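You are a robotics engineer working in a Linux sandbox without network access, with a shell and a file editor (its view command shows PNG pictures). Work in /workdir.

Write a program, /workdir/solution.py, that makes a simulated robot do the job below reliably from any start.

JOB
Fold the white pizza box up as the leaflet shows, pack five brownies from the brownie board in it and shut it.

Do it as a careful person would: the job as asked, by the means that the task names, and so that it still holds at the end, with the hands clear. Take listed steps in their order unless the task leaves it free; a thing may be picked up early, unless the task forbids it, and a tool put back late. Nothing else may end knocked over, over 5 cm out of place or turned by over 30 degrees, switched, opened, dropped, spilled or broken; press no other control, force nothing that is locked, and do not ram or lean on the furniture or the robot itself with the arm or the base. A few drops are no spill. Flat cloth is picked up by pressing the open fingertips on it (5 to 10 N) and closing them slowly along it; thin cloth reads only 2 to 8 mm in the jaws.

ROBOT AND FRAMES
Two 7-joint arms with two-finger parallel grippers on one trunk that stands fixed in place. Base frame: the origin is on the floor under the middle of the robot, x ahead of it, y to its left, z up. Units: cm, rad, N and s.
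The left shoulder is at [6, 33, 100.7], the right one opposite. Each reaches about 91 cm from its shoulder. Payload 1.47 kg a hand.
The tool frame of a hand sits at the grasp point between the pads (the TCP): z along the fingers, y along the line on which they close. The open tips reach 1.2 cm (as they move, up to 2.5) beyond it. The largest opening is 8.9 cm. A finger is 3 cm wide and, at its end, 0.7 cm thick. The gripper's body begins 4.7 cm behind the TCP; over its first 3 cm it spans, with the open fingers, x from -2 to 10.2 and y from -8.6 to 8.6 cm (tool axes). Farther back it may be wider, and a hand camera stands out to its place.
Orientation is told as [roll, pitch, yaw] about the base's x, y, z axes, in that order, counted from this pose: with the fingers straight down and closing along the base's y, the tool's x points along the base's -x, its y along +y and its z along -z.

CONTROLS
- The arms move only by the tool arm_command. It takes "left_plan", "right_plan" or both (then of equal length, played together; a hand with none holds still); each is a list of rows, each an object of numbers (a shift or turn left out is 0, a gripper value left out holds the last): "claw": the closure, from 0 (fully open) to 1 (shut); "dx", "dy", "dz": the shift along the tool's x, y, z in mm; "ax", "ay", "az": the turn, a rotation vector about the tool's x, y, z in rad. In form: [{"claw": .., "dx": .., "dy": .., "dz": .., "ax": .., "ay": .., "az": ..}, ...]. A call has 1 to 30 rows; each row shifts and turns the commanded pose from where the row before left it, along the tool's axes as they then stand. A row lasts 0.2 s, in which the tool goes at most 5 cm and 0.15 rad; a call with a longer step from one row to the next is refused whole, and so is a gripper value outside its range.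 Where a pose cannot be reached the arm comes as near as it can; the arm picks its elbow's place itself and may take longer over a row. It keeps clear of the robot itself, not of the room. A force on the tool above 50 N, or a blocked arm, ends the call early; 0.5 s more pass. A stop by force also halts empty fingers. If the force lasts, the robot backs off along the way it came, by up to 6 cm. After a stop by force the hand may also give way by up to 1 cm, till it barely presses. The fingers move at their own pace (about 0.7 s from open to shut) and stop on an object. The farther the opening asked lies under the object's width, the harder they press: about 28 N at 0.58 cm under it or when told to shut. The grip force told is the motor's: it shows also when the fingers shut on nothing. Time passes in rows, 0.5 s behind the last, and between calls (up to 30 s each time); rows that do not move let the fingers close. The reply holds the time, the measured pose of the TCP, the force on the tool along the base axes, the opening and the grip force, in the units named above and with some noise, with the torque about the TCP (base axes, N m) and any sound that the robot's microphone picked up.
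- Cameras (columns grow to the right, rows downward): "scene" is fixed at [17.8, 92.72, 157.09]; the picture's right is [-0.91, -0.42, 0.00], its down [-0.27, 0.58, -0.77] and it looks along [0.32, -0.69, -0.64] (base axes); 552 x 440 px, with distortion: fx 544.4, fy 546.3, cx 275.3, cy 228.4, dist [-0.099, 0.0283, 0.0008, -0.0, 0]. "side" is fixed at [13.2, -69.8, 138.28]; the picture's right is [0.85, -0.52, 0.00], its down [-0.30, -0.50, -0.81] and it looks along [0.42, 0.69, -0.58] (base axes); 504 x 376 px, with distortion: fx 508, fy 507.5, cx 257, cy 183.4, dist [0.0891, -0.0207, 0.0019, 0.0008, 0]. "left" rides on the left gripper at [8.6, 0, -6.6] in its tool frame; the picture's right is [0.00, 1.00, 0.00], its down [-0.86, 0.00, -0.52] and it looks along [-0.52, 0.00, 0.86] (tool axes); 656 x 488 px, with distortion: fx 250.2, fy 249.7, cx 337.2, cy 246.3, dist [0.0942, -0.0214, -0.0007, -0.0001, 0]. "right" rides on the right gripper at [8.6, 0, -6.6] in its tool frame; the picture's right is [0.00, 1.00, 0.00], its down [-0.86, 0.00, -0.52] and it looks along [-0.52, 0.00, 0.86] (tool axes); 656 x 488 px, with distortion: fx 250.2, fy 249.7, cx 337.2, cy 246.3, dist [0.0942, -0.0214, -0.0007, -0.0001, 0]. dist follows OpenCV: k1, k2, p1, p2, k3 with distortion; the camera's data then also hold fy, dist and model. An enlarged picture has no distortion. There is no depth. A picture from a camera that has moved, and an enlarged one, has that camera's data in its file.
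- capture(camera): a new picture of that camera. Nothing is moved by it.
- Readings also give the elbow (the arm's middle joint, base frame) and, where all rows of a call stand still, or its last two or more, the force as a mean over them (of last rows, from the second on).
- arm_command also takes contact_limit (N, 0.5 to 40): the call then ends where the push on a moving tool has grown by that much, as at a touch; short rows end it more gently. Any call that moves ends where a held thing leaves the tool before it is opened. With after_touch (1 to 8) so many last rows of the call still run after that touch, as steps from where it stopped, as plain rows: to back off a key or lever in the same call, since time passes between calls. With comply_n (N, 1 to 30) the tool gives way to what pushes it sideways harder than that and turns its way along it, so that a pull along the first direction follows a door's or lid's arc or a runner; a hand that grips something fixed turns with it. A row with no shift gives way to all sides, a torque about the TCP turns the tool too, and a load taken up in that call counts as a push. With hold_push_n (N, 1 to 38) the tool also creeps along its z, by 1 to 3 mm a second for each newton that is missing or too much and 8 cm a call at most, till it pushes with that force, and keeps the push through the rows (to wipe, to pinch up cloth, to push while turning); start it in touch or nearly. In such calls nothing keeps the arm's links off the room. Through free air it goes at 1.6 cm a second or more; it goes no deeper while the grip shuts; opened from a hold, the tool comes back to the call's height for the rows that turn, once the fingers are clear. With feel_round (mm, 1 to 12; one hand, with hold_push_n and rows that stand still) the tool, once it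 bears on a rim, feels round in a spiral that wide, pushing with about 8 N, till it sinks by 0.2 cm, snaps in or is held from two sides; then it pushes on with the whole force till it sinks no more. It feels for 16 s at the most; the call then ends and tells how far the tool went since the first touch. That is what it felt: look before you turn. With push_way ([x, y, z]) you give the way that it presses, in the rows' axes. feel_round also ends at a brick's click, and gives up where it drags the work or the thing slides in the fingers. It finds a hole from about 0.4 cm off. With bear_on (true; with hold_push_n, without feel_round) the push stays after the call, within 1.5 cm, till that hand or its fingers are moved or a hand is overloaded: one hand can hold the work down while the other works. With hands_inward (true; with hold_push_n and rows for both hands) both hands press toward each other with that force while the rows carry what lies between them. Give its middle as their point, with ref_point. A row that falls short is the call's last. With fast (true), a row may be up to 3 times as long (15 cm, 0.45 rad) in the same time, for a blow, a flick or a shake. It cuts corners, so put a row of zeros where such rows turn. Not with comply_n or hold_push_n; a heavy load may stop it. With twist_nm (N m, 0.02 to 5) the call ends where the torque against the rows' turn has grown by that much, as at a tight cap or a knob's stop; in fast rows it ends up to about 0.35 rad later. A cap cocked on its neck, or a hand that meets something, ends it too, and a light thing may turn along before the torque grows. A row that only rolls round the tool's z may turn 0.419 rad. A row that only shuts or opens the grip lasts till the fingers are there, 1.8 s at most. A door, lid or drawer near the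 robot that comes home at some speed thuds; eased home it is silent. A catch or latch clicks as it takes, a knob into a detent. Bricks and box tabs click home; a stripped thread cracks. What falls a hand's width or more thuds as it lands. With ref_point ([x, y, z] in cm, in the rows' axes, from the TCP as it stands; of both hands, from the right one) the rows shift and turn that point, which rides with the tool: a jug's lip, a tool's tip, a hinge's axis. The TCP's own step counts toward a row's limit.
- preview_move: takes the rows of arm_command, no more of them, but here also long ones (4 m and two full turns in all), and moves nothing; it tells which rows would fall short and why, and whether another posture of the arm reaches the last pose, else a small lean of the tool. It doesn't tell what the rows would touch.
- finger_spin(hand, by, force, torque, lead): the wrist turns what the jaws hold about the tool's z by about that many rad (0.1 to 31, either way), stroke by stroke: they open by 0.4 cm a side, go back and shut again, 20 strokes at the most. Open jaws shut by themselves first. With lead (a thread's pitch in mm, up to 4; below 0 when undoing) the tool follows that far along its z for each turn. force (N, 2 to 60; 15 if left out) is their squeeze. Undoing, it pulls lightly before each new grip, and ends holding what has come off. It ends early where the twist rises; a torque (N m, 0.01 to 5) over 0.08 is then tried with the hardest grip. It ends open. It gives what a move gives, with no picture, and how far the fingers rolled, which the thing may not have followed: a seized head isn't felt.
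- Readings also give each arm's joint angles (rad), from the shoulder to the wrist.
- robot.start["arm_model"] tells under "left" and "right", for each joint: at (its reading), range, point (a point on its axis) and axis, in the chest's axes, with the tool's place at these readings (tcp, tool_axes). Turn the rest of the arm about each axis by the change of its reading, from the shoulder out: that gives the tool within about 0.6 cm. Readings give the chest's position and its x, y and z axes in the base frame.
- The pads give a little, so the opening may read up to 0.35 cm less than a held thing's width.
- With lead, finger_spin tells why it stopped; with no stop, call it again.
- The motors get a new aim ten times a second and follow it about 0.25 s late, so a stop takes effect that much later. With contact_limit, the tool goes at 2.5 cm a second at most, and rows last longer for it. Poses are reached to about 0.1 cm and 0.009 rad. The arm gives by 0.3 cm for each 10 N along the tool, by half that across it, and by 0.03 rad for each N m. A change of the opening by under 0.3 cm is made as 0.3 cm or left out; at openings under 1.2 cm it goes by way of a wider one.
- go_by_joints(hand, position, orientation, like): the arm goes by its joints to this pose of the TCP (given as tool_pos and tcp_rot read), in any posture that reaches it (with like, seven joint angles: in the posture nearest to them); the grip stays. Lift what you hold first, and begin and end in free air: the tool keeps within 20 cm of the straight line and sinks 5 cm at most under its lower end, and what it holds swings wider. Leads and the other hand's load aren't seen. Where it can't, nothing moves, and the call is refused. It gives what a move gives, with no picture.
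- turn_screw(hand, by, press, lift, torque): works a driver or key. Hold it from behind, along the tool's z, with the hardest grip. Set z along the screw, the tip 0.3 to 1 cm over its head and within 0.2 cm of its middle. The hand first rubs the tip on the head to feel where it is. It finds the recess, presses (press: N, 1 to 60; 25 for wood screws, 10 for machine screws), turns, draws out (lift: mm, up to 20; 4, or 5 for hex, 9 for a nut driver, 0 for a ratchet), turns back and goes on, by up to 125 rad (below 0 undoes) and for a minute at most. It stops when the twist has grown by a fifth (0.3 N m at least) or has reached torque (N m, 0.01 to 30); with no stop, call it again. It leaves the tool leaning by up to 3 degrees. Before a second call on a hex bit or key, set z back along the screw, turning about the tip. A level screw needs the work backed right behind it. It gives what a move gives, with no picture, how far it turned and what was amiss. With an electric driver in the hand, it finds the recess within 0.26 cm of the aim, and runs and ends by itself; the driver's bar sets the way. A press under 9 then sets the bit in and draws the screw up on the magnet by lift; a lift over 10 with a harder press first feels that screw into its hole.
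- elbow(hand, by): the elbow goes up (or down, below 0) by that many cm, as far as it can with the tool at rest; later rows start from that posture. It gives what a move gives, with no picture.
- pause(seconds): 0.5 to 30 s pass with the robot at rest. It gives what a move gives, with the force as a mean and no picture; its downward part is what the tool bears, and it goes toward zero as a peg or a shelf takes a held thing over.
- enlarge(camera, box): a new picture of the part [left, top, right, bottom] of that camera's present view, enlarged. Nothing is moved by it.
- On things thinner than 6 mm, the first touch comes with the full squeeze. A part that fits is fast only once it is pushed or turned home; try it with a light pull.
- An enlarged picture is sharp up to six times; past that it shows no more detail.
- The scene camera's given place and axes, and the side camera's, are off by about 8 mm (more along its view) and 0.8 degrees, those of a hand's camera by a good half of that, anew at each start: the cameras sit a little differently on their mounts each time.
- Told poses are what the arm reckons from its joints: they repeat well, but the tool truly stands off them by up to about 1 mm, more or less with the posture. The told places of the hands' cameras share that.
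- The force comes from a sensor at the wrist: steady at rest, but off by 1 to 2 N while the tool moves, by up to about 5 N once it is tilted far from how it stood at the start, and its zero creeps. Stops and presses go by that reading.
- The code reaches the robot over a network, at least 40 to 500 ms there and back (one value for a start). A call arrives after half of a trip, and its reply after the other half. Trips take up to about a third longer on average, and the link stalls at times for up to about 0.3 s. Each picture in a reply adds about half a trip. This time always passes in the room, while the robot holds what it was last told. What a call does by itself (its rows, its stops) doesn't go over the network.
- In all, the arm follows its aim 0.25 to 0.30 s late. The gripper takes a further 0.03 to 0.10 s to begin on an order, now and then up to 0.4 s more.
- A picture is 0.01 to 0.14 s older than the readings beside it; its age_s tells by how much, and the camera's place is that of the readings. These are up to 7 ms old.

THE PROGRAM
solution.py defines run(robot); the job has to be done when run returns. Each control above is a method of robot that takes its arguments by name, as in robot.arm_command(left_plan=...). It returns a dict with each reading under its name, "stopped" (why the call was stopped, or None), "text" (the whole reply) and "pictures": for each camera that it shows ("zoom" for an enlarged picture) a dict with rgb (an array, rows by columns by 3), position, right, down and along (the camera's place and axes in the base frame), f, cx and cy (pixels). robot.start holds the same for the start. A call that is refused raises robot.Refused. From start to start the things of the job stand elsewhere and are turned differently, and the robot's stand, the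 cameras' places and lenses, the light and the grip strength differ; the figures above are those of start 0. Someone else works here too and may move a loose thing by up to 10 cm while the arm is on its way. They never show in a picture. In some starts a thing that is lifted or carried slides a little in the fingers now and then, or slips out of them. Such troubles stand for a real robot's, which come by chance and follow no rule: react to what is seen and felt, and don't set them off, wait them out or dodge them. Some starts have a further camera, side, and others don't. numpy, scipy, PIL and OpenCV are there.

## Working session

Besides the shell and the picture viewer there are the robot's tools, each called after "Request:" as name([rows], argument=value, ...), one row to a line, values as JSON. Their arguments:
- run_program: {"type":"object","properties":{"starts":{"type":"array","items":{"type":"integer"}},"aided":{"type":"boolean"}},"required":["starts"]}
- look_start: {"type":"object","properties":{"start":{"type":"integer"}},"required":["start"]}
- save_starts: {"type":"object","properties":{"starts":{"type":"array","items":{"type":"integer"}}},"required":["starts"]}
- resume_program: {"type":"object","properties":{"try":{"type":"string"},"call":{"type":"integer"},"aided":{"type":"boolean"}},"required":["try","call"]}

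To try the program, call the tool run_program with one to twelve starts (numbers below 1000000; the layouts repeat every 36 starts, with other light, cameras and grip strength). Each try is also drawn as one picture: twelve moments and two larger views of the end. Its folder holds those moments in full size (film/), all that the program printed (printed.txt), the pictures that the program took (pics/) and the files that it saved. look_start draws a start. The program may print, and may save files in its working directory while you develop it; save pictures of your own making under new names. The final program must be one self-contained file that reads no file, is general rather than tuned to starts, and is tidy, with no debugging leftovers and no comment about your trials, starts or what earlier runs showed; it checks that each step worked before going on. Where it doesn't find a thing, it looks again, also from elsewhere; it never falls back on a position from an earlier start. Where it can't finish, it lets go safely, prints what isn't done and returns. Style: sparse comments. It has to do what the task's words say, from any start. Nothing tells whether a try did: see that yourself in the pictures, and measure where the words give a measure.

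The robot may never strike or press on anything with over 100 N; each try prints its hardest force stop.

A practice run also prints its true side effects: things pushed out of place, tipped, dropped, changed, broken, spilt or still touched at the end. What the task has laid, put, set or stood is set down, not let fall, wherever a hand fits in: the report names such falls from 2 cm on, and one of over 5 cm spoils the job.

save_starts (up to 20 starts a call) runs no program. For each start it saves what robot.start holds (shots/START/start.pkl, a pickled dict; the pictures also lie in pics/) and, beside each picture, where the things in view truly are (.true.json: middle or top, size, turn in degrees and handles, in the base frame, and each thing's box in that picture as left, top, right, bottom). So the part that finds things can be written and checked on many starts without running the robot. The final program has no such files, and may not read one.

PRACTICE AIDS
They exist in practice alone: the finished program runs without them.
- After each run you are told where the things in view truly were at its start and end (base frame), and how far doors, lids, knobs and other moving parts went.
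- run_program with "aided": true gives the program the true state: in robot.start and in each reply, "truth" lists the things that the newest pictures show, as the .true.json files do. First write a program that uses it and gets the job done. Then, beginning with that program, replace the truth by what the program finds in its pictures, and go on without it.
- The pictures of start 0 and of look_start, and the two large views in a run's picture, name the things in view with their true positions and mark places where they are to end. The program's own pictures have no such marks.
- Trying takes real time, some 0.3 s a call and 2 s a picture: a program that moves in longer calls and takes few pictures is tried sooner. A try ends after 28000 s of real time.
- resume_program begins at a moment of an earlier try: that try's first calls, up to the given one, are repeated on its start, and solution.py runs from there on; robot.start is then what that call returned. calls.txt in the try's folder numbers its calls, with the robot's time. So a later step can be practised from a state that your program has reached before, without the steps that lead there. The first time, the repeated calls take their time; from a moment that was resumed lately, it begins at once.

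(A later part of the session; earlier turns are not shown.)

```bash
cd /workdir; cat src/geo.py; cat src/eyes.py; cat src/table.py
```

```text
"""Fold the pizza box, pack five brownies in it and shut it."""
import cv2
import numpy as np
from scipy import ndimage
from scipy.optimize import minimize
from scipy.spatial.transform import Rotation

HANDS = ('left', 'right')
EX, EY, UP = np.eye(3)
FINGERS_DOWN = np.diag([-1.0, 1.0, -1.0])
FULL_OPEN = 8.9
TIP = np.array([0, 0, 2.5])
PAD = 1.45
CARD = 0.3
BROWNIE = np.array([4.0, 4.0, 1.8])
USUAL_TABLE = 74.0


class Trouble(Exception):
    """A step went wrong and may be tried again."""


class GiveUp(Exception):
    """The job can't be finished."""


def vec(*values):
    return np.array(values, float)


def sin(degrees):
    return np.sin(np.radians(degrees))


def cos(degrees):
    return np.cos(np.radians(degrees))


def unit(v):
    return v / np.linalg.norm(v, axis=-1, keepdims=True)


def spin(rotation_vector):
    return Rotation.from_rotvec(rotation_vector).as_matrix()


def turn(axis, degrees):
    return spin(unit(axis) * np.radians(degrees))


def tool(yaw, toward=EY, lean=0.0):
    """Tool axes: fingers down, turned by yaw, the wrist then leant over toward a side."""
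    return turn(np.cross(UP, toward), lean) @ turn(UP, yaw) @ FINGERS_DOWN


def tip_reach(width):
    return TIP[2] + 1.13 * (np.sqrt(30.25 - (width / 2 - 1) ** 2) - 5.41)


class Frame:
    """A level frame on the table."""

    def __init__(self, origin, yaw=0.0):
        self.origin, self.yaw, self.axes = np.array(origin, float), yaw, turn(UP, yaw)

    def world(self, points):
        return self.origin + np.asarray(points, float) @ self.axes.T

    def local(self, points):
        return (np.asarray(points, float) - self.origin) @ self.axes

    def pose(self, place, axes, point=TIP):
        """The TCP pose that puts a point of the tool at a place in this frame."""
        axes = self.axes @ axes
        return self.world(place) - axes @ point, axes


# The blank, from the middle of its base: X across it, Y toward the lid.
SIDE_X, WALL_Y, EAR_Y, WALL_HIGH = 9.15, 9.66, 9.33, 5.12
LID_X, LID_Y, FLAP_Y, FRONT_END = 8.73, 14.77, 33.1, -20.4
WING_HIGH, FLAP_HIGH = 4.42, 4.3


def blank_panels():
    """name: (parent, point on the crease, way out from the crease, outline)"""
    def both(half):
        return half + [(-x, y) for x, y in half[::-1]]

    panels = {
        'base': (None, None, None, both([(SIDE_X, -WALL_Y), (SIDE_X, WALL_Y)])),
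        'front wall': ('base', (0, -WALL_Y), -EY, both([(9.25, -14.78), (9.25, -WALL_Y)])),
        'wall top': ('front wall', (0, -14.78), -EY, both([(8.9, -15.43), (8.9, -14.78)])),
        'inner wall': ('wall top', (0, -15.43), -EY, both([(8.6, FRONT_END), (8.9, -15.43)])),
        'back wall': ('base', (0, WALL_Y), EY, both([(9.25, WALL_Y), (9.25, LID_Y)])),
        'lid': ('back wall', (0, LID_Y), EY, both([(8.8, LID_Y), (8.8, FLAP_Y)])),
        'flap': ('lid', (0, FLAP_Y), EY, both([(8.3, FLAP_Y), (7.1, FLAP_Y + FLAP_HIGH)])),
    }
    ear = [(9.45, EAR_Y), (14.1, EAR_Y), (14.1, 13.25), (13.1, 15.27), (9.45, 15.27)]
    side = [(SIDE_X, -EAR_Y), (14.28, -EAR_Y), (14.28, EAR_Y), (SIDE_X, EAR_Y)]
    wing = [(LID_X, 15.4), (9.6, 15.6), (10.5, 16.15), (11.4, 17.15), (12.15, 18.4), (13.05, 20.1),
            (13.05, 30.8), (LID_X, 32.47)]
    tab = [(3.2, -20.7), (6.7, -20.7), (6.7, FRONT_END), (3.2, FRONT_END)]
    for s, word in ((-1, 'near'), (1, 'far')):
        panels[f'{word} side'] = ('base', (s * SIDE_X, 0), s * EX, np.multiply(side, (s, 1)))
        panels[f'{word} front ear'] = (f'{word} side', (0, -EAR_Y), -EY, np.multiply(ear, (s, -1)))
        panels[f'{word} back ear'] = (f'{word} side', (0, EAR_Y), EY, np.multiply(ear, (s, 1)))
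        panels[f'{word} wing'] = ('lid', (s * LID_X, 0), s * EX, np.multiply(wing, (s, 1)))
        panels[f'{word} tab'] = ('inner wall', None, None, np.multiply(tab, (s, 1)))
    return panels


class Panel:
    def __init__(self, parent, crease, out, outline):
        self.parent, self.out = parent, out
        self.crease = None if crease is None else vec(*crease, CARD / 2)
        self.corners = np.array([(x, y, CARD / 2) for x, y in outline])
        ends = np.roll(self.corners, -1, 0)
        normals = np.cross(unit(ends - self.corners), UP)
        normals *= np.sign(((self.corners - self.corners.mean(0)) * normals).sum(1))[:, None]
        self.normals, self.bounds = normals, (normals * self.corners).sum(1)
        rim = [(a + (b - a) * (k + 0.5) / n, normal)
               for a, b, normal in zip(self.corners, ends, normals)
               for n in [int(np.linalg.norm(b - a) / 0.9)] for k in range(n)]
        self.rim, self.rim_out = map(np.array, zip(*rim))

    def covers(self, points):
        return (points @ self.normals.T <= self.bounds + 1e-6).all(-1)


PANELS = {name: Panel(*spec) for name, spec in blank_panels().items()}
CREASES = [name for name, panel in PANELS.items() if panel.crease is not None]
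SIDE_NAME = {-1: 'near', 1: 'far'}


def lineage(name):
    return [] if name is None else [name] + lineage(PANELS[name].parent)


def folded(frame, angles):
    """Rotation and shift that take each panel from the flat blank into the base frame."""
    placed = {None: (frame.axes, frame.origin)}
    for name, panel in PANELS.items():
        axes, shift = placed[panel.parent]
        if panel.crease is not None:
            fold = turn(np.cross(panel.out, UP), angles[name])
            axes, shift = axes @ fold, shift + axes @ (panel.crease - fold @ panel.crease)
        placed[name] = axes, shift
    del placed[None]
    return placed


def block(xs, ys, zs):
    return np.array([(x, y, z) for x in xs for y in ys for z in zs], float)


def hand_parts(width):
    """Convex pieces of a gripper, in its tool frame."""
    h, tip = width / 2, tip_reach(width)
    parts = [block((-3.9, 3.9), (-5.6, 5.6), (-4.6, -18)), block((-6, 6), (-6, 6), (-8, -32))]
    for s in (-1, 1):
        root = block((-1.9, 1.9), (s * (h - 0.2), s * (h + 2.0)), [tip - 4.3])
        parts.append(np.vstack([root, block((-1.8, 1.8), (s * (h - 0.2), s * (h + 1.0)), [tip + 0.2])]))
        parts.append(np.vstack([root, block((-2.3, 2.3), (s * h * 0.6, s * (h + 5.0)), (tip - 6, -7))]))
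    return parts


class View:
    """A picture with its camera; mount is the correction (shift, turn) in the camera's own axes."""

    def __init__(self, picture, name, hands, mount):
        self.name, self.mount = name, mount
        self.told_place = np.array(picture['position'], float)
        self.told_axes = np.column_stack([picture[k] for k in ('right', 'down', 'along')])
        self.focal = vec(picture['f'], picture.get('fy', picture['f']))
        self.centre = vec(picture['cx'], picture['cy'])
        self.lens = picture.get('dist', np.zeros(5))
        self.rgb = np.asarray(picture['rgb'], np.float32)
        self.balance(np.ones(3))
        self.hidden = self.mask(hands)

    @property
    def place(self):
        return self.told_place + self.told_axes @ self.mount[:3]

    @property
    def axes(self):
        return self.told_axes @ spin(self.mount[3:])

    def balance(self, white):
        self.colour = cv2.GaussianBlur(self.rgb, (0, 0), 0.6) * np.float32(np.mean(white) / white)
        r, g, b = cv2.split(self.colour)
        self.pale = b - 0.55 * np.maximum(r, g)
        self.light = np.percentile(self.colour.max(2)[::4, ::4], 90)
        self.card = (self.pale > 0.17 * r + 4) & (r > 0.3 * self.light)

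    def project(self, points):
        local = (points - self.place) @ self.axes
        x, y = np.moveaxis(local[..., :2] / np.maximum(local[..., 2:], 0.2), -1, 0)
        k1, k2, p1, p2, k3 = self.lens
        r2 = np.minimum(x * x + y * y, 3.5)
        gain = 1 + r2 * (k1 + r2 * (k2 + r2 * k3))
        bent = [x * gain + 2 * p1 * x * y + p2 * (r2 + 2 * x * x), y * gain + p1 * (r2 + 2 * y * y) + 2 * p2 * x * y]
        edge = (np.abs(x) > 2) | (np.abs(y) > 2)
        return self.centre + self.focal * np.where(edge[..., None], np.stack([x, y], -1), np.stack(bent, -1))

    def rays(self, pixels):
        matrix = np.array([[self.focal[0], 0, self.centre[0]], [0, self.focal[1], self.centre[1]], [0, 0, 1]])
        flat = cv2.undistortPoints(np.reshape(pixels, (-1, 1, 2)).astype(float), matrix, np.array(self.lens, float))
        return np.column_stack([flat[:, 0], np.ones(len(flat))]) @ self.axes.T

    def mask(self, hands):
        hidden = np.zeros(self.rgb.shape[:2], np.uint8)
        for name, (place, axes, width) in hands.items():
            parts = hand_parts(width)
            if name == self.name:
                del parts[1]
            else:
                parts.append(block((0, 11.3), (-2.5, 2.5), (-5.5, -13)))
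            for part in parts:
                corners = place + part @ axes.T
                t = np.linspace(0, 1, 7)[:, None, None, None]
                points = (corners[:, None] * t + corners[None] * (1 - t)).reshape(-1, 3)
                points = points[(points - self.place) @ self.axes[:, 2] > 1.5]
                if len(points) > 2:
                    cv2.fillConvexPoly(hidden, cv2.convexHull(self.project(points).astype(np.int32)), 1)
        hidden[[0, -1]] = hidden[:, [0, -1]] = 1
        return ndimage.binary_dilation(hidden, iterations=3)

    def at(self, image, pixels):
        cols, rows = np.moveaxis(np.rint(pixels).astype(int), -1, 0)
        return image[np.clip(rows, 0, image.shape[0] - 1), np.clip(cols, 0, image.shape[1] - 1)]

    def steps(self, pixels, normals, reach):
        """How sharply white card ends along each normal, at half-pixel offsets up to reach."""
        offsets = np.arange(-reach - 1, reach + 1.1, 0.5)
        beside = normals[:, ::-1] * (1, -1)
        spots = (pixels[:, None, None] + offsets[:, None, None] * normals[:, None, None]
                 + vec(-2, -1, 0, 1, 2)[:, None] * beside[:, None, None])
        profile = ndimage.map_coordinates(self.pale, [spots[..., 1], spots[..., 0]], order=1, mode='nearest').mean(2)
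        inside = np.maximum(profile[:, :-4], 0.12 * self.light)
        return offsets[2:-2], (profile[:, :-4] - profile[:, 4:]), inside


def first_hit(placed, eye, targets):
    """Index of the white face that each ray meets first; -1 for none and for cut edges."""
    nearest, face = np.full(len(targets), np.inf), np.full(len(targets), -1)
    for index, (name, (axes, shift)) in enumerate(placed.items()):
        start, ways = (eye - shift) @ axes, (targets - eye) @ axes
        facing = np.sign(start[2] - CARD / 2)
        for depth, label in ((1, index), (0, -1), (-1, -1)):
            t = (CARD / 2 * (1 + depth * facing) - start[2]) / (ways[:, 2] + 1e-12)
            hit = (t > 0) & (t < nearest - 1e-6) & PANELS[name].covers(start + t[:, None] * ways)
            nearest[hit], face[hit] = t[hit], label
    return face


class Outline:
    """The points at which a view should show the box's white faces end."""

    def __init__(self, view, placed):
        eye, parts = view.place, []
        for index, (name, (axes, shift)) in enumerate(placed.items()):
            panel, normal = PANELS[name], axes[:, 2]
            points = panel.rim @ axes.T + shift
            points += normal * CARD / 2 * np.sign((eye - points[0]) @ normal)
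            out = panel.rim_out @ axes.T
            across = unit(np.cross(np.cross(out, normal), points - eye))
            across *= np.sign((across * out).sum(1))[:, None]
            parts.append((points, across, np.full(len(points), index)))
        points, across, owner = map(np.concatenate, zip(*parts))
        pixel = across * np.linalg.norm(points - eye, axis=1)[:, None] / view.focal[0]
        probes = np.concatenate([points + k * pixel for k in (-2.0, 1.2, 3.5)])
        inner, close, beyond = first_hit(placed, eye, probes).reshape(3, -1)
        pixels = view.project(points)
        keep = (inner == owner) & (close < 0) & ~view.at(view.hidden, pixels)
        self.points, self.across, self.owner, self.pixels = points[keep], across[keep], owner[keep], pixels[keep]
        self.free = beyond[keep] < 0
        self.normals = unit(view.project(self.points + 0.05 * self.across) - self.pixels)

    def slope(self, view, motion):
        """Pixels along the normals for each unit of a motion of the points."""
        return ((view.project(self.points + 1e-3 * motion) - self.pixels) * self.normals).sum(1) / 1e-3

    def measure(self, view, reach):
        """Offset to the edge seen near each point, and how clear that edge is (0 to 1)."""
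        offsets, steps, inside = view.steps(self.pixels, self.normals, reach)
        clear = np.clip(steps / inside / np.where(self.free, 0.45, 0.22)[:, None], 0, 1)
        best = np.argmax(steps * np.exp(-0.5 * (offsets / (reach + 1.0)) ** 2), 1)
        rows, best = np.arange(len(best)), np.clip(best, 1, len(offsets) - 2)
        a, b, c = (steps[rows, best + k] for k in (-1, 0, 1))
        fine = np.clip((c - a) / np.maximum(2 * (2 * b - a - c), 1e-6), -1, 1)
        return offsets[best] + 0.5 * fine, clear[rows, best]


class Box:
    """What is known of the box: where its base lies and how far each crease is folded."""

    def __init__(self, frame):
        self.frame, self.angles = frame, dict.fromkeys(CREASES, 0.0)

    def agreement(self, views, angles=None, panel='base'):
        """Numbers of outline points of a panel and what hangs on it that are seen, and looked for."""
        placed = folded(self.frame, angles or self.angles)
        wanted = [k for k, name in enumerate(PANELS) if panel in lineage(name)]
        seen = total = 0
        for view in views:
            outline = Outline(view, placed)
            offset, clear = outline.measure(view, 2)
            mine = np.isin(outline.owner, wanted)
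            seen += (clear * np.exp(-0.5 * (offset / 1.6) ** 2))[mine].sum()
            total += mine.sum()
        return seen, total

    def scan(self, views, name, low, high, step=3):
        def score(angle):
            seen, total = self.agreement(views, {**self.angles, name: angle})
            return seen - 0.3 * total

        self.angles[name] = float(max(np.arange(low, high + 1, step), key=score))

    def search(self, views, span, swing):
        """Coarse search for the place, within span (cm) and swing (degrees) of the present one."""
        shifts = np.arange(-span, span + 0.1, 1.25)
        shifts = block(shifts, shifts, [0])
        placed, probes = folded(self.frame, self.angles), []
        for view in views:
            blind, view.hidden = view.hidden, np.zeros_like(view.hidden)
            outline = Outline(view, placed)
            view.hidden = blind
            points, across = (a[outline.free][::2] for a in (outline.points, outline.across))
            inner = points - 1.2 * across
            outer = points + 1.2 * across
            sign = np.where(view.hidden, 0, np.where(view.card, 1, -1))
            for spots, weight, on_box in ((inner, 1.0, True), (outer, -0.7, False)):
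                spots = spots[(first_hit(placed, view.place, spots) >= 0) == on_box]
                probes.append((view, weight * sign, self.frame.local(spots)))
        best = -np.inf
        origin, yaw = self.frame.origin, self.frame.yaw
        for angle in np.arange(-swing, swing + 0.1, 4):
            frame = Frame(origin, yaw + angle)
            score = sum(view.at(sign, view.project(frame.world(spots) + shifts[:, None])).sum(1)
                        for view, sign, spots in probes)
            if score.max() > best:
                best, self.frame = score.max(), Frame(origin + shifts[score.argmax()], frame.yaw)

    def fit(self, views, reaches=(10, 7, 5, 3, 2, 2), height=False, mounts=()):
        """Fit place, yaw and creases to the edges seen; if asked, the table's height and camera mounts too."""
        first = 4 + len(CREASES)
        spread = np.r_[3, 3, 3 if height else 1e-4, 0.2, [0.08 if self.angles[n] else 1e-4 for n in CREASES],
                       np.tile([0.4] * 3 + [0.008] * 3, len(mounts))]
        moved = np.r_[np.zeros(first), np.ravel(mounts)]
        for reach in reaches:
            placed = folded(self.frame, self.angles)
            normal, target = np.diag(spread ** -2.0), -moved / spread ** 2
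            for view in views:
                outline = Outline(view, placed)
                points = outline.points
                slopes = np.zeros((len(points), len(spread)))
                for k, motion in enumerate((EX, EY, UP, np.cross(UP, points - self.frame.origin))):
                    slopes[:, k] = outline.slope(view, motion)
                for k, name in enumerate(CREASES, 4):
                    (axes, shift), panel = placed[name], PANELS[name]
                    hung = np.array([name in lineage(other) for other in PANELS])[outline.owner]
                    motion = np.cross(axes @ np.cross(panel.out, UP), points - shift - axes @ panel.crease)
                    slopes[:, k] = outline.slope(view, motion) * hung
                for m, mount in enumerate(mounts):
                    if mount is view.mount:
                        for k, axis in enumerate(view.axes.T, first + 6 * m):
                            slopes[:, k] = outline.slope(view, -axis)
                            slopes[:, k + 3] = outline.slope(view, -np.cross(axis, points - view.place))
                offset, clear = outline.measure(view, reach)
                weight = clear ** 2 * np.where(outline.free, 1, 0.4) / (1 + (offset / (0.5 * reach)) ** 2) ** 2
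                normal += (slopes.T * weight) @ slopes
                target += slopes.T @ (weight * offset)
            step = np.linalg.solve(normal, target)
            moved += step
            self.frame = Frame(self.frame.origin + step[:3], self.frame.yaw + np.degrees(step[3]))
            for k, name in enumerate(CREASES, 4):
                if self.angles[name]:
                    self.angles[name] += np.degrees(step[k])
            for m, mount in enumerate(mounts):
                mount += step[first + 6 * m:][:6]

    def white(self, view):
        """The card's colour in a view, or None if too little of it shows."""
        outline = Outline(view, folded(self.frame, self.angles))
        pixels = view.project(outline.points - 0.7 * outline.across)
        colours = view.at(view.rgb, pixels)[view.at(view.card, pixels)]
        return np.median(colours, 0) if len(colours) > 30 else None


class TableTop:
    """Where the table is, and what stands on it apart from the blank, on a 0.5 cm grid."""
    X, Y = np.arange(15, 110, 0.5), np.arange(-65, 75, 0.5)

    def __init__(self, views, box):
        self.cells = block(self.X, self.Y, [box.frame.origin[2]]).reshape(len(self.X), len(self.Y), 3)
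        wood = np.zeros(self.cells.shape[:2], bool)
        for view in views:
            r, g, b = cv2.split(cv2.GaussianBlur(view.colour, (0, 0), 1.0))
            shown = (r - b > 0.2 * view.light) & (r - b > 0.3 * r) & (g > 0.62 * r) & (g < 0.92 * r) & ~view.hidden
            wood |= view.at(shown, view.project(self.cells))
        wood = ndimage.binary_opening(ndimage.binary_closing(wood), iterations=2)
        labels, count = ndimage.label(wood)
        large = np.isin(labels, [k for k in range(1, count + 1) if (labels == k).sum() > 300])
        if not large.any():
            raise GiveUp('the table was not found')
        top = cv2.fillConvexPoly(np.zeros(wood.shape, np.uint8), cv2.convexHull(cv2.findNonZero(large.astype(np.uint8))), 1)
        local = box.frame.local(self.cells)
        blank = np.any([panel.covers(local) for panel in PANELS.values()], 0)
        taken = (top > 0) & ~wood & ~ndimage.binary_dilation(blank, iterations=3)
        self.inset = (ndimage.distance_transform_edt(top) - ndimage.distance_transform_edt(top == 0)) / 2
        self.room = ndimage.distance_transform_edt(~ndimage.binary_opening(taken, iterations=2)) / 2

    def read(self, grid, points):
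        where = [(points[..., 0] - self.X[0]) * 2, (points[..., 1] - self.Y[0]) * 2]
        return ndimage.map_coordinates(grid, where, order=1, mode='nearest')
```

```bash
cd /workdir; cat lib.py; cat ops.py; cat e_close.py
```

```text
import numpy as np, cv2, pickle
from scipy.spatial.transform import Rotation as Rot

R0 = np.diag([-1.0, 1.0, -1.0])
D = np.radians
def rot_of(rpy): return Rot.from_euler('xyz', rpy).as_matrix() @ R0
def rpy_of(R): return Rot.from_matrix(R @ R0.T).as_euler('xyz')
def rx(a): return Rot.from_rotvec([D(a),0,0]).as_matrix()
def ry(a): return Rot.from_rotvec([0,D(a),0]).as_matrix()
def rz(a): return Rot.from_rotvec([0,0,D(a)]).as_matrix()
def V(*a): return np.array(a,float)
def tip_z(w): return 2.5+1.13*(np.sqrt(30.25-(w/2-1)**2)-5.41)
def split(R):
    z=R[:,2]; ax=np.cross([0,0,-1.],z); n=np.linalg.norm(ax)
    t=ax/n*np.arctan2(n,-z[2]) if n>1e-9 else np.zeros(3)
    F=Rot.from_rotvec(-t).as_matrix()@R@R0.T
    return V(t[0],t[1],(np.arctan2(F[1,0],F[0,0])+D(30))%(2*np.pi)-D(30))
def join(v): return Rot.from_rotvec([v[0],v[1],0]).as_matrix()@Rot.from_rotvec([0,0,v[2]]).as_matrix()@R0
def project(c,P):
    d=np.asarray(P,float)-c['position']
    z=d@c['along']; z=np.where(z>1e-3,z,1e-3)
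    x=d@c['right']/z;y=d@c['down']/z
    if 'dist' in c:
        k1,k2,p1,p2,k3=c['dist']; r2=np.minimum(x*x+y*y,3.5)
        g=1+k1*r2+k2*r2**2+k3*r2**3
        x,y=x*g+2*p1*x*y+p2*(r2+2*x*x),y*g+p1*(r2+2*y*y)+2*p2*x*y
    return np.stack([c['cx']+c['f']*x,c['cy']+c.get('fy',c['f'])*y],-1)
GIVE=V(.68,.56,1.64,1.5,2.1,1.5,2.8)*1e-3
def log(*a):
    with open('log.txt','a') as f: print(*a,file=f)
def angles(T): return ' '.join(sorted(f"{''.join(w[0] for w in t['name'][16:].split()) if t['name'][16:]!='lid' else 'lid'}={t['now']:.0f}" for t in T or [] if 'now' in t and abs(t['now'])>0.5))
class Rig:
    def __init__(s,robot):
        s.robot=robot; s.r=robot.start; s.cmd={}; s.cams=dict(robot.start.get('pictures',{})); s.truth={}; s.n=0
        s.note(robot.start)
        for h in ('left','right'): s.cmd[h]=s.pose(h)
        s.o=V(0,0,74); s.B=np.eye(3); s.model=robot.start.get('arm_model')
        if RESUME: s.n,s.cmd,s.o,s.B,s.model=pickle.loads(RESUME)
    def note(s,r):
        for t in r.get('truth',[]) or []: s.truth[t['name'].replace('white pizza box ','')]=t
    def boxframe(s):
        b=s.truth['white pizza box']; s.o=V(*b['centre'][:2],74); s.B=rz(b['yaw'])
    def pose(s,h): return np.array(s.r[h+'_tool_pos'],float),rot_of(s.r[h+'_tcp_rot'])
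    def force(s,h): return s.B.T@np.array(s.r[h+'_force'])
    def at(s,P,R,pt=(0,0,2.5)):
        R=s.B@R
        return s.o+s.B@np.asarray(P,float)-R@np.asarray(pt,float),R
    def jac(s,h):
        m=s.model[h]; R=np.eye(3); t=np.zeros(3); A=[]; P=[]
        for a,p,q0,q in zip(m['axis'],m['point'],m['at'],s.r[h+'_joint angles']):
            a=R@a/np.linalg.norm(a); p=R@p+t; A.append(a); P.append(p)
            Q=Rot.from_rotvec(a*(q-q0)).as_matrix(); R=Q@R; t=Q@(t-p)+p
        return np.vstack([np.cross(A,(R@m['tcp']+t-np.array(P))/100).T,np.array(A).T])
    def push(s,h,P,R,f,pt=(0,0,2.5)):
        p,R=s.at(P,R,pt); F=s.B@np.asarray(f,float); M=np.cross(R@np.asarray(pt,float)/100,F); J=s.jac(h)
        d=J@(GIVE*(J.T@np.r_[F,M])); Fa=R[:,2]*(F@R[:,2])
        return p+100*d[:3]+.034*Fa+.0125*(F-Fa),Rot.from_rotvec(d[3:]+.019*M).as_matrix()@R
    def where(s,h,pt=(0,0,2.5)):
        p,R=s.pose(h); return s.B.T@(p+R@np.asarray(pt,float)-s.o)
    def move(s,left=None,right=None,step=4.0,turn=0.14,claw=None,hold=0,**kw):
        way={h:(w if isinstance(w,list) else [w]) for h,w in (('left',left),('right',right)) if w is not None}
        m=max(len(w) for w in way.values())
        path={h:[s.cmd[h]] for h in way}; cl={h:{} for h in way}
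        for i in range(m):
            tg={h:w[min(i,len(w)-1)] for h,w in way.items()}
            ab={h:(split(path[h][-1][1]),split(tg[h][1])) for h in way}
            n=int(max(1,*[np.ceil(np.linalg.norm(tg[h][0]-path[h][-1][0])/step-1e-6) for h in way],*[np.ceil(1.03*np.linalg.norm(b-a)/turn) for a,b in ab.values()]))
            for h in way:
                a,b=ab[h]; p=path[h][-1][0]
                if len(tg[h])>2: cl[h][len(path[h])-1]=1-tg[h][2]/8.9
                path[h]+=[(p+(tg[h][0]-p)*k/n,join(a+(b-a)*k/n)) for k in range(1,n+1)]
        rows={}
        for h in way:
            path[h]+=[path[h][-1]]*hold
            rows[h]=[dict(zip(('dx','dy','dz','ax','ay','az'),map(float,[*(A.T@(q-p)*10).round(4),*Rot.from_matrix(A.T@B).as_rotvec().round(6)]))) for (p,A),(q,B) in zip(path[h],path[h][1:])]
            if claw and h in claw: rows[h][0]['claw']=claw[h]
            for k,c in cl[h].items(): rows[h][k]['claw']=float(np.clip(c,0,1))
        n=len(rows[next(iter(way))])
        for i in range(0,n,30):
            s.r=s.robot.arm_command(**{h+'_plan':v[i:i+30] for h,v in rows.items()},**kw); s.n+=1
            if s.r['stopped']: break
        for h in way:
            s.cmd[h]=path[h][-1]
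            if s.r['stopped'] and "row's line" in s.r['stopped']:
                P=np.array([p for p,_ in path[h]]); q=s.pose(h)[0]; d=P[1:]-P[:-1]
                t=np.clip(((q-P[:-1])*d).sum(1)/((d*d).sum(1)+1e-12),0,1); C=P[:-1]+d*t[:,None]; k=np.argmin(np.linalg.norm(C-q,axis=1))
                a,b=split(path[h][k][1]),split(path[h][k+1][1]); s.cmd[h]=(C[k],join(a+(b-a)*t[k]))
            elif s.r['stopped'] or 'hold_push_n' in kw or 'comply_n' in kw: s.cmd[h]=s.pose(h)
            with open('data.pkl','ab') as f: pickle.dump((h,s.cmd[h],s.pose(h),s.r[h+'_joint angles'],s.r[h+'_force'],s.r[h+'_moment'],hold,s.r['stopped']),f)
        s.log(way,{h:path[h][-1] for h in way}); s.save()
        if 'out of reach' in s.r['text']: raise RuntimeError('reach')
        return s.r['stopped']
    def shift(s,h,d,**kw):
        return s.move(**{h:(s.cmd[h][0]+s.B@np.asarray(d,float),s.cmd[h][1])},**kw)
    def save(s):
        with open('state.pkl','ab') as f: pickle.dump((s.n,s.cmd,s.o,s.B,s.model),f)
    def log(s,way,cur):
        log(f"[{s.n}] t={s.r['time']}",*[f"{h[0]}: tip {s.where(h).round(2)} F {s.force(h).round(1)} w {s.r[h+'_width']}" for h in way],*[f"({h[0]} F {s.force(h).round(0)})" for h in ('left','right') if h not in way and np.linalg.norm(s.force(h))>3.5],(s.r['stopped'] or '')[:260],angles(s.r.get('truth')),*[l[:400] for l in s.r['text'].split('\n') if not (l.startswith(('time:','chest ','left_','right_','stopped in')) or 'joints allow' in l)])
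    def grip(s,h,w,rows=1):
        s.r=s.robot.arm_command(**{h+'_plan':[{'claw':float(1-w/8.9)}]*rows}); s.n+=1
    def wait(s,t):
        s.r=s.robot.pause(seconds=t); s.n+=1; s.save(); log(f'[{s.n}] wait',s.force('left').round(1),s.force('right').round(1))
    def press(s,h,n,rows=5,**kw):
        return s.move(**{h:s.cmd[h]},hold=rows,hold_push_n=n,**kw)
    def snap(s,tag,cam='scene',P=(0,0,3),r=22,box=None):
        c=s.cams.get(cam)
        if cam in ('scene','side') and c is not None:
            W=s.o+s.B@np.asarray(P,float); u=project(c,W); k=c['f']*r/np.linalg.norm(W-c['position'])
            H,Wd=c['rgb'].shape[:2]
            q=s.robot.enlarge(camera=cam,box=[int(max(0,u[0]-k)),int(max(0,u[1]-k*.78)),int(min(Wd,u[0]+k)),int(min(H,u[1]+k*.78))]); im=q['pictures']['zoom']['rgb']
        elif box is not None:
            q=s.robot.enlarge(camera=cam,box=box); im=q['pictures']['zoom']['rgb'][::-1,::-1]
        else:
            q=s.robot.capture(camera=cam); im=q['pictures'][cam]['rgb']; s.cams[cam]=q['pictures'][cam]
            if cam in ('scene','side'): s.n+=1; return s.snap(tag,cam,P,r)
        s.n+=1; s.note(q); s.save()
        cv2.imwrite(f'snap_{s.n:03d}_{tag}.png',np.ascontiguousarray(im[:,:,::-1]))
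        T=q.get('truth') or []
        log(f'[{s.n}] SNAP',tag,angles(T),[(t['centre'],t['yaw'],t['tilt']) for t in T if t['name']=='white pizza box'])
UP=V(0,0,1); EX=V(1,0,0); EY=V(0,1,0)
def lean(toward,deg):
    t=np.asarray(toward,float); return Rot.from_rotvec(np.cross(UP,t/np.linalg.norm(t))*D(deg)).as_matrix()
def hold(g,h,P,R,n=30,side=(0,0)):
    P=V(*P,.3); pt=V(0,0,2.5); z=max(-(R@V(a*1.45,b*.55,0))[2] for a in(-1,1) for b in(-1,1)); P[2]+=z
    g.move(**{h:g.at(P+.8*UP,R)})
    g.move(**{h:[g.at(P,R),g.push(h,P,R,(0,0,-n*.6)),g.push(h,P,R,(*side,-n))]},step=.6)
def arc(o):
    return (lambda a: o*np.cos(D(a))+UP*np.sin(D(a))),(lambda a: -o*np.sin(D(a))+UP*np.cos(D(a)))
def catch(g,h,H,o,L,R,pt,N):
    E=H+o*L; E[2]=0
    g.move(**{h:[g.at(E+o*.8+UP*7,R,pt),g.at(E+o*.8+UP*.7,R,pt)]},hold=1); F0=g.force(h)
    g.move(**{h:[g.at(E+o*.6-UP*.05,R,pt),g.push(h,E,R,-o*N*.5-UP*2,pt),g.push(h,E,R,-o*N-UP*2,pt)]},step=.5)
    for i in range(3):
        F=g.force(h)-F0; w=g.where(h,pt); f=F@o
        log('  edge',w.round(2),F.round(1))
        if abs(f-N)<2.5 and (F[2]>.8 or w[2]<0) and F[2]<5: break
        E=E+o*((w-E)@o); E[2]+=(F[2]-2)*.03 if F[2]>.8 else -max(w[2],0)-.05
        g.move(**{h:g.push(h,E,R,-o*N-UP*2,pt)},step=.5)
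    return (w-E)@o+(E-H)@o-L,E[2]
def flap_up(g,h,H,o,L,yaw,top=135,N=17,wait=5,T=4.5):
    H=V(*H,.15); o=V(*o,0); R=rz(yaw)@R0; u,n=arc(o)
    pt=V(-1.45*np.sign(R[:,0]@o),0,2.5)
    d,dz=catch(g,h,H,o,L,R,pt,N); H=H+o*d
    def C(a):
        if a<=90:
            s=np.interp(a,[36,75],[0,.9]); k=np.interp(a,[24,36,48,60,75,90],[N,.85*N,2.2*T,1.55*T,1.2*T,T])
            f=-k*u(a)+T*n(a) if a<30 else -k*o
            return g.push(h,H+u(a)*L-n(a)*.15-UP*(s-dz*(1-a/90)),R,f,pt)
        return g.push(h,H+u(a)*(L-.9)-n(a)*.15,R,T*n(a),pt)
    g.move(**{h:[C(a) for a in (12,24,36,48,60,75,90,*np.linspace(90,top,5)[1:]) if a<=top]},step=5)
    g.wait(wait)
    if top<90:
        g.move(**{h:g.at(H+u(top)*L+o*2.5-UP*.8,R,pt)}); return
    P=lambda a: g.at(H+u(a)*(L-.9)-n(a)*.15,R,pt)
    g.move(**{h:[P(a) for a in np.linspace(top,60,5)[1:]]+[g.at(H+u(60)*L+o*.7+UP*5,R,pt)]})
def ear_in(g,h,sx,sy,yaw,sig=85,top=145,wait=4):
    R=rz(yaw)@R0; w=EX*sx*np.cos(D(sig))+UP*np.sin(D(sig)); m=-EX*sx*np.sin(D(sig))+UP*np.cos(D(sig))
    H=V(sx*9.15,sy*9.33,.15)+w*3.6
    def C(b,gap=0):
        e=sy*EY*np.cos(D(b))+m*np.sin(D(b)); k=-sy*EY*np.sin(D(b))+m*np.cos(D(b))
        P=H+3.6*e-k*(.15+gap+1.45*abs(k@R[:,0])+1.1*abs(k@R[:,1])); P[2]=max(P[2]-.7,2.6); return P
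    g.move(**{h:[g.at(C(0,1.)+UP*5,R),g.at(C(0,1.),R)]})
    g.move(**{h:[g.at(C(b),R) for b in np.linspace(0,top,11)]},step=2)
    g.wait(wait)
    g.move(**{h:[g.at(C(top-25),R),g.at(C(top-50),R),g.at(C(top-50)+UP*6,R)]})


def side_pose(g,sx,y,yaw,tilt,sig,up=0):
    R=lean(EX*sx,90-sig)@lean(EY*np.sign(tilt),abs(tilt))@rz(yaw)@R0
    return g.at(V(sx*9.15,y,.15+up)+(EX*sx*np.cos(D(sig))+UP*np.sin(D(sig)))*2.8,R)
def pinch_side(g,h,sx,y,yaw,tilt,sig=85):
    a=(g,sx,y,yaw,tilt)
    g.move(**{h:[(*side_pose(*a,80,7),4),side_pose(*a,80)]})
    g.move(**{h:(*side_pose(*a,sig),0)},hold=3)
    return a
def unpinch(g,h,a,sig=85):
    g.move(**{h:[(*side_pose(*a,sig),4)]},hold=2); g.move(**{h:side_pose(*a,sig,7)})
def roll_pose(g,y,z,xo,lead=0,sx=-1):
    tau=np.degrees(np.arcsin(np.clip((z-3.4)/8.9,0,1))); psi=sx*np.degrees(np.arcsin(lead/8.9/np.cos(D(tau))))
    R=rz(psi)@lean(EX*sx,tau)@rz(90)@R0; k=np.sign(R[0,1]*sx)
    pin=R@V(0,-k*4.6,1.2); out=min(sx*(R@V(a,k*4.45,1.2))[0] for a in(-1.4,1.4))
    return g.at((sx*(xo-out),y-pin[1],z-pin[2]),R,(0,0,0))
def roll_front(g,a):
    h='right'; A=lambda *b: roll_pose(g,*b)
    g.move(right=[(*A(-22.8,3,11.3),8.9),A(-22.8,.3,11.3)],hold=2)
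    g.move(right=[A(y-1.45,z,11.3,l) for y,z,l in((-20.1,.3,0),(-19.7,.9,0),(-19.06,2.6,0),(-17.84,4.6,.5),(-16.08,6.5,1.5),(-13.9,7.9,2.2),(-11.6,8.5,2.8),(-9.2,8.6,3))],step=1.2)
    g.move(right=A(-10.6,8.6,9.3,3),left=side_pose(*a,89),step=1)
    g.snap('f90',cam=h)
    for grp in (((-9,8.6,3),),((-7.35,7.7,2),),((-6,6.5,1),(-5,5.6,0)),((-4,3.5,0),),((-4.6,2.6,0),(-5.4,2.,0)),((-6.4,1.5,0),),((-7.2,1.4,0),),((-7.6,1.4,0),)):
        if g.move(**{h:[A(y,z,9.3,l) for y,z,l in grp]},step=1,contact_limit=25): break
        if grp[0][1] in(3.5,1.5): g.snap('roll',cam=h)
def front_up(g,h,x=0,N=9,top=89):
    H=V(x,-9.66,.15); o=-EY; R=rz(90)@R0; u,n=arc(o); pt=V(1.45*np.sign(R[1,0]),0,2.5)
    g.move(**{h:[g.at(H+o*9.5+UP*7,R,pt),g.at(H+o*9+UP*.3,R,pt)]})
    def C(a):
        k=np.interp(a,[12,24,36,48,60,75,90],[N,N,7,5.5,4.5,3.7,3.3]); f=-k*u(a)+3.2*n(a) if a<30 else -k*o
        P=H+u(a)*5.9-n(a)*.15; P[2]=max(P[2]-np.interp(a,[24,75],[0,1.6]),.3)
        return g.push(h,P,R,f,pt)
    g.move(**{h:[g.at(H+o*6.2+UP*.15,R,pt),g.push(h,H+o*5.92+UP*.15,R,-o*N,pt)]},step=1.5)
    g.move(**{h:[C(a) for a in (12,24,36)]},step=5)
    for a in (48,60,68,75,82,top):
        if g.move(**{h:C(a)},step=5): break
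    g.wait(3)
    g.move(**{h:[g.at(H+o*5.5+UP*3.5,R,pt),g.at(H+o*6+UP*10,R,pt)]})
def strad(g,y,z,tau,w,x=0):
    R=lean(-EY,tau)@rz(180)@R0
    return (*g.at((x,y,z),R,(0,w/2,tip_z(w))),w)
def roll_in(g,h='right'):
    S=lambda *a: strad(g,*a); Y=-9.85
    g.move(**{h:[S(-17.5,9,58,8.9),S(-15,3,58,8.9)]})
    g.move(**{h:[S(-12.5,3,58,8.9),S(-11.3,3.6,58,8.9),S(Y,4.2,58,8.9)]},step=1.5)
    g.snap('up',P=(0,-10,5),r=14)
    for a in ((4.2,45,5.2),(4.2,25,5),(4,0,4.4),(3.4,0,4),(2.9,0,3.6),(2.4,0,3.1),(2,0,2.7),(1.7,0,2.2),(1.5,0,1.8),(1.4,0,1.3)):
        if g.move(**{h:S(Y,*a)},step=1.5): return
    p,R,_=S(Y,1.4,0,.95)
    g.move(**{h:(p,R,0)},hold=3)
def swipe(g,a):
    h='right'; A=lambda *b: roll_pose(g,*b)
    g.move(right=[(*A(-18,9,11.3,1),8.9),A(-17,3,11.3,1)])
    g.move(right=[A(y-1.45,z,11.3,l) for y,z,l in((-13.9,3,1),(-12,4,2),(-10.2,4.5,3))],step=1.5)
    g.move(right=A(-11.45,4.8,9.3,3),left=side_pose(*a,89.5),step=1)
    for y,z,l in((-9.85,6.7,3),(-8.,6.7,2),(-6.3,6.6,1),(-5.6,6.,0),(-4.6,5.4,0),(-3.9,4.5,0),(-3.7,3.4,0),(-4,2.4,0),(-4.6,1.7,0),(-5.3,1.4,0),(-5.7,1.4,0),(-6.1,1.4,0),(-6.4,1.4,0)):
        if g.move(right=A(y-1.45,z,9.3,l),step=1): break
def lid_pt(bw,lid,t,s=0):
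    a=D(bw); b=D(bw+lid)
    return V(0,9.66+5.11*np.cos(a)+t*np.cos(b)-s*np.sin(b),.15+5.11*np.sin(a)+t*np.sin(b)+s*np.cos(b))
def lift_lid(g,h='left'):
    def C(a,lf,up=0):
        d=a+lf; R=rx(d-90)@rz(180)@R0
        return g.at(lid_pt(a,0,18.33)+V(0,np.cos(D(d)),np.sin(D(d)))*(2.2+up),R)
    g.move(**{h:[(*C(0,82,7),3.5),C(0,82)]})
    g.move(**{h:(*C(0,82),0)},hold=3)
    g.move(**{h:[C(a,82-a/5) for a in(5,12,20,30,40,50,60)]},step=3); g.wait(2)
    g.move(**{h:[C(a,82-a/10) for a in(50,40,30)]},step=3)
    g.move(**{h:(*C(30,79),3.5)},hold=3); g.move(**{h:C(28,82,6)})

def flap2(g,h,H,o,L,yaw,top=135,N=17,wait=5,T=3.5):
    H=V(*H,.15); o=V(*o,0); R=rz(yaw)@R0; u,n=arc(o)
    pt=V(-1.45*np.sign(R[:,0]@o),0,2.5)
    d,dz=catch(g,h,H,o,L,R,pt,N); H=H+o*d
    g.move(**{h:[g.push(h,H+u(a)*L-n(a)*.15+UP*dz,R,-N*u(a)+T*n(a),pt) for a in(12,24,36)]},step=5,hold=2)
    g.move(**{h:[g.at(H+u(30)*L+o*1.6,R,pt),g.at(H+o*(L+1)+UP*.1,R,pt)]})
    def C(a):
        if a>=90: return g.push(h,H+u(a)*(L-1.1)-n(a)*.15,R,T*n(a),pt)
        P=H+u(a)*L-n(a)*.15; P[2]=max(P[2]-1.1,.25)
        return g.push(h,P,R,-o*np.interp(a,[12,24,48,90],[3,6,5,T]),pt)
    g.move(**{h:[C(a) for a in (14,24,36,48,60,75,90,*np.linspace(90,top,5)[1:])]},step=5)
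    g.wait(wait)
    P=lambda a: g.at(H+u(a)*(L-1.1)-n(a)*.15,R,pt)
    g.move(**{h:[P(a) for a in np.linspace(top,60,5)[1:]]+[g.at(H+o*(L+.5)+UP*3.5,R,pt),g.at(H+o*(L+.5)+UP*9,R,pt)]})
def pinch_front(g,h,x=0,z=2.5):
    R=rz(180)@R0
    g.move(**{h:[(*g.at((x,-9.34,9),R),3.5),g.at((x,-9.34,z),R)]})
    g.move(**{h:(*g.cmd[h],0)},hold=3)
def lift2(g,lf=52,top=55,h='left'):
    def C(a,up=0):
        d=a+lf; R=rx(d-90)@rz(180)@R0
        return g.at(lid_pt(a,0,18.33)+V(0,np.cos(D(d)),np.sin(D(d)))*(2.2+up),R)
    g.move(**{h:[(*C(0,7),3.),C(0)]})
    g.move(**{h:(*C(0),0)},hold=3)
    g.move(**{h:[C(a) for a in np.linspace(0,top,7)[1:]]},step=3); g.wait(2)
    g.move(**{h:[C(a) for a in np.linspace(top,22,4)[1:]]},step=3)
    g.move(**{h:(*C(22),3.5)},hold=3); g.move(**{h:C(20,6)})

def unhold(g,h,P,R,up=9):
    P=V(*P,.3); P[2]+=max(-(R@V(a*1.45,b*.55,0))[2] for a in(-1,1) for b in(-1,1))
    g.move(**{h:[g.push(h,P,R,(0,0,-20)),g.at(P+UP*.3,R),g.at(P+UP*up,R)]},step=3)
def run(robot):
    np.set_printoptions(suppress=True,linewidth=200)
    g=Rig(robot); g.boxframe(); h='left'
    def RP(y,z,ln,f=0):
        RR=lean(-EY,ln)@rz(90)@R0
        return g.push('right',(0,y,z),RR,(0,0,-f),V(1.45*np.sign(RR[1,0]),0,tip_z(6)))
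    def LP(P,ln,f=0):
        R=lean(EY,ln)@rz(270)@R0
        return g.push('left',P,R,(0,0,-f),V(1.45*np.sign(-R[1,0]),0,2.5))
    g.move(right=[(*RP(-8,11,10),6),RP(-11.5,8,30),RP(-10.6,3,30),RP(-9.85,3,30)],left=[LP((0,40,14),35),LP((0,38,6),35),LP((0,33,2.2),35)],step=3)
    tip=lambda b,ln: LP(lid_pt(b,0,18.33,-.15)-3*V(0,np.sin(D(ln)),np.cos(D(ln))),ln)
    C=lambda b,l,t,f=0: LP(lid_pt(b,l,t,-.15),19,f)
    g.move(left=[tip(b,ln) for b,ln in((12,35),(25,35),(35,30),(45,25),(55,20),(65,19))],step=3)
    g.move(left=[C(75,0,15),C(89,0,14),C(90,15,14),C(90,25,14)],step=3); g.snap('up',P=(0,5,10),r=24)
    g.move(left=[C(90,l,14) for l in(35,45,55,65,71)],step=2)
    g.move(left=[C(90,71,t) for t in(10,6,4)]+[C(90,71,2.6,4),C(90,71,2,15)],step=1.5)
    g.snap('stamp',P=(0,0,6),r=18)
    g.move(right=[RP(-12.8,4,25),RP(-12.6,7.4,10)],step=2)
    for y,z in((-11,7.3),(-10.2,6.6),(-9.3,6.1),(-8.4,5.9)): g.move(right=RP(y,z,10),step=1)
    g.move(right=RP(-8.4,5.65,10,8),hold=2); g.snap('tuck',P=(0,0,6),r=18)
    g.move(left=[C(90,71,3,3),C(90,71,12)],step=2)
    for l in(74,77,80,83): g.move(left=C(90,l,12))
    g.move(right=RP(-8.6,6.2,10)); g.move(right=RP(-12,9,15))
    g.move(left=[C(90,88,12),C(90,90,12,8)],step=.5,hold=3)
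    g.snap('shut',P=(0,0,4),r=16)
    g.shift('left',(0,0,6)); g.wait(5); g.shift('left',(0,10,6))
    g.snap('end',P=(0,0,4),r=16); g.wait(30); g.snap('end',cam='right')
```

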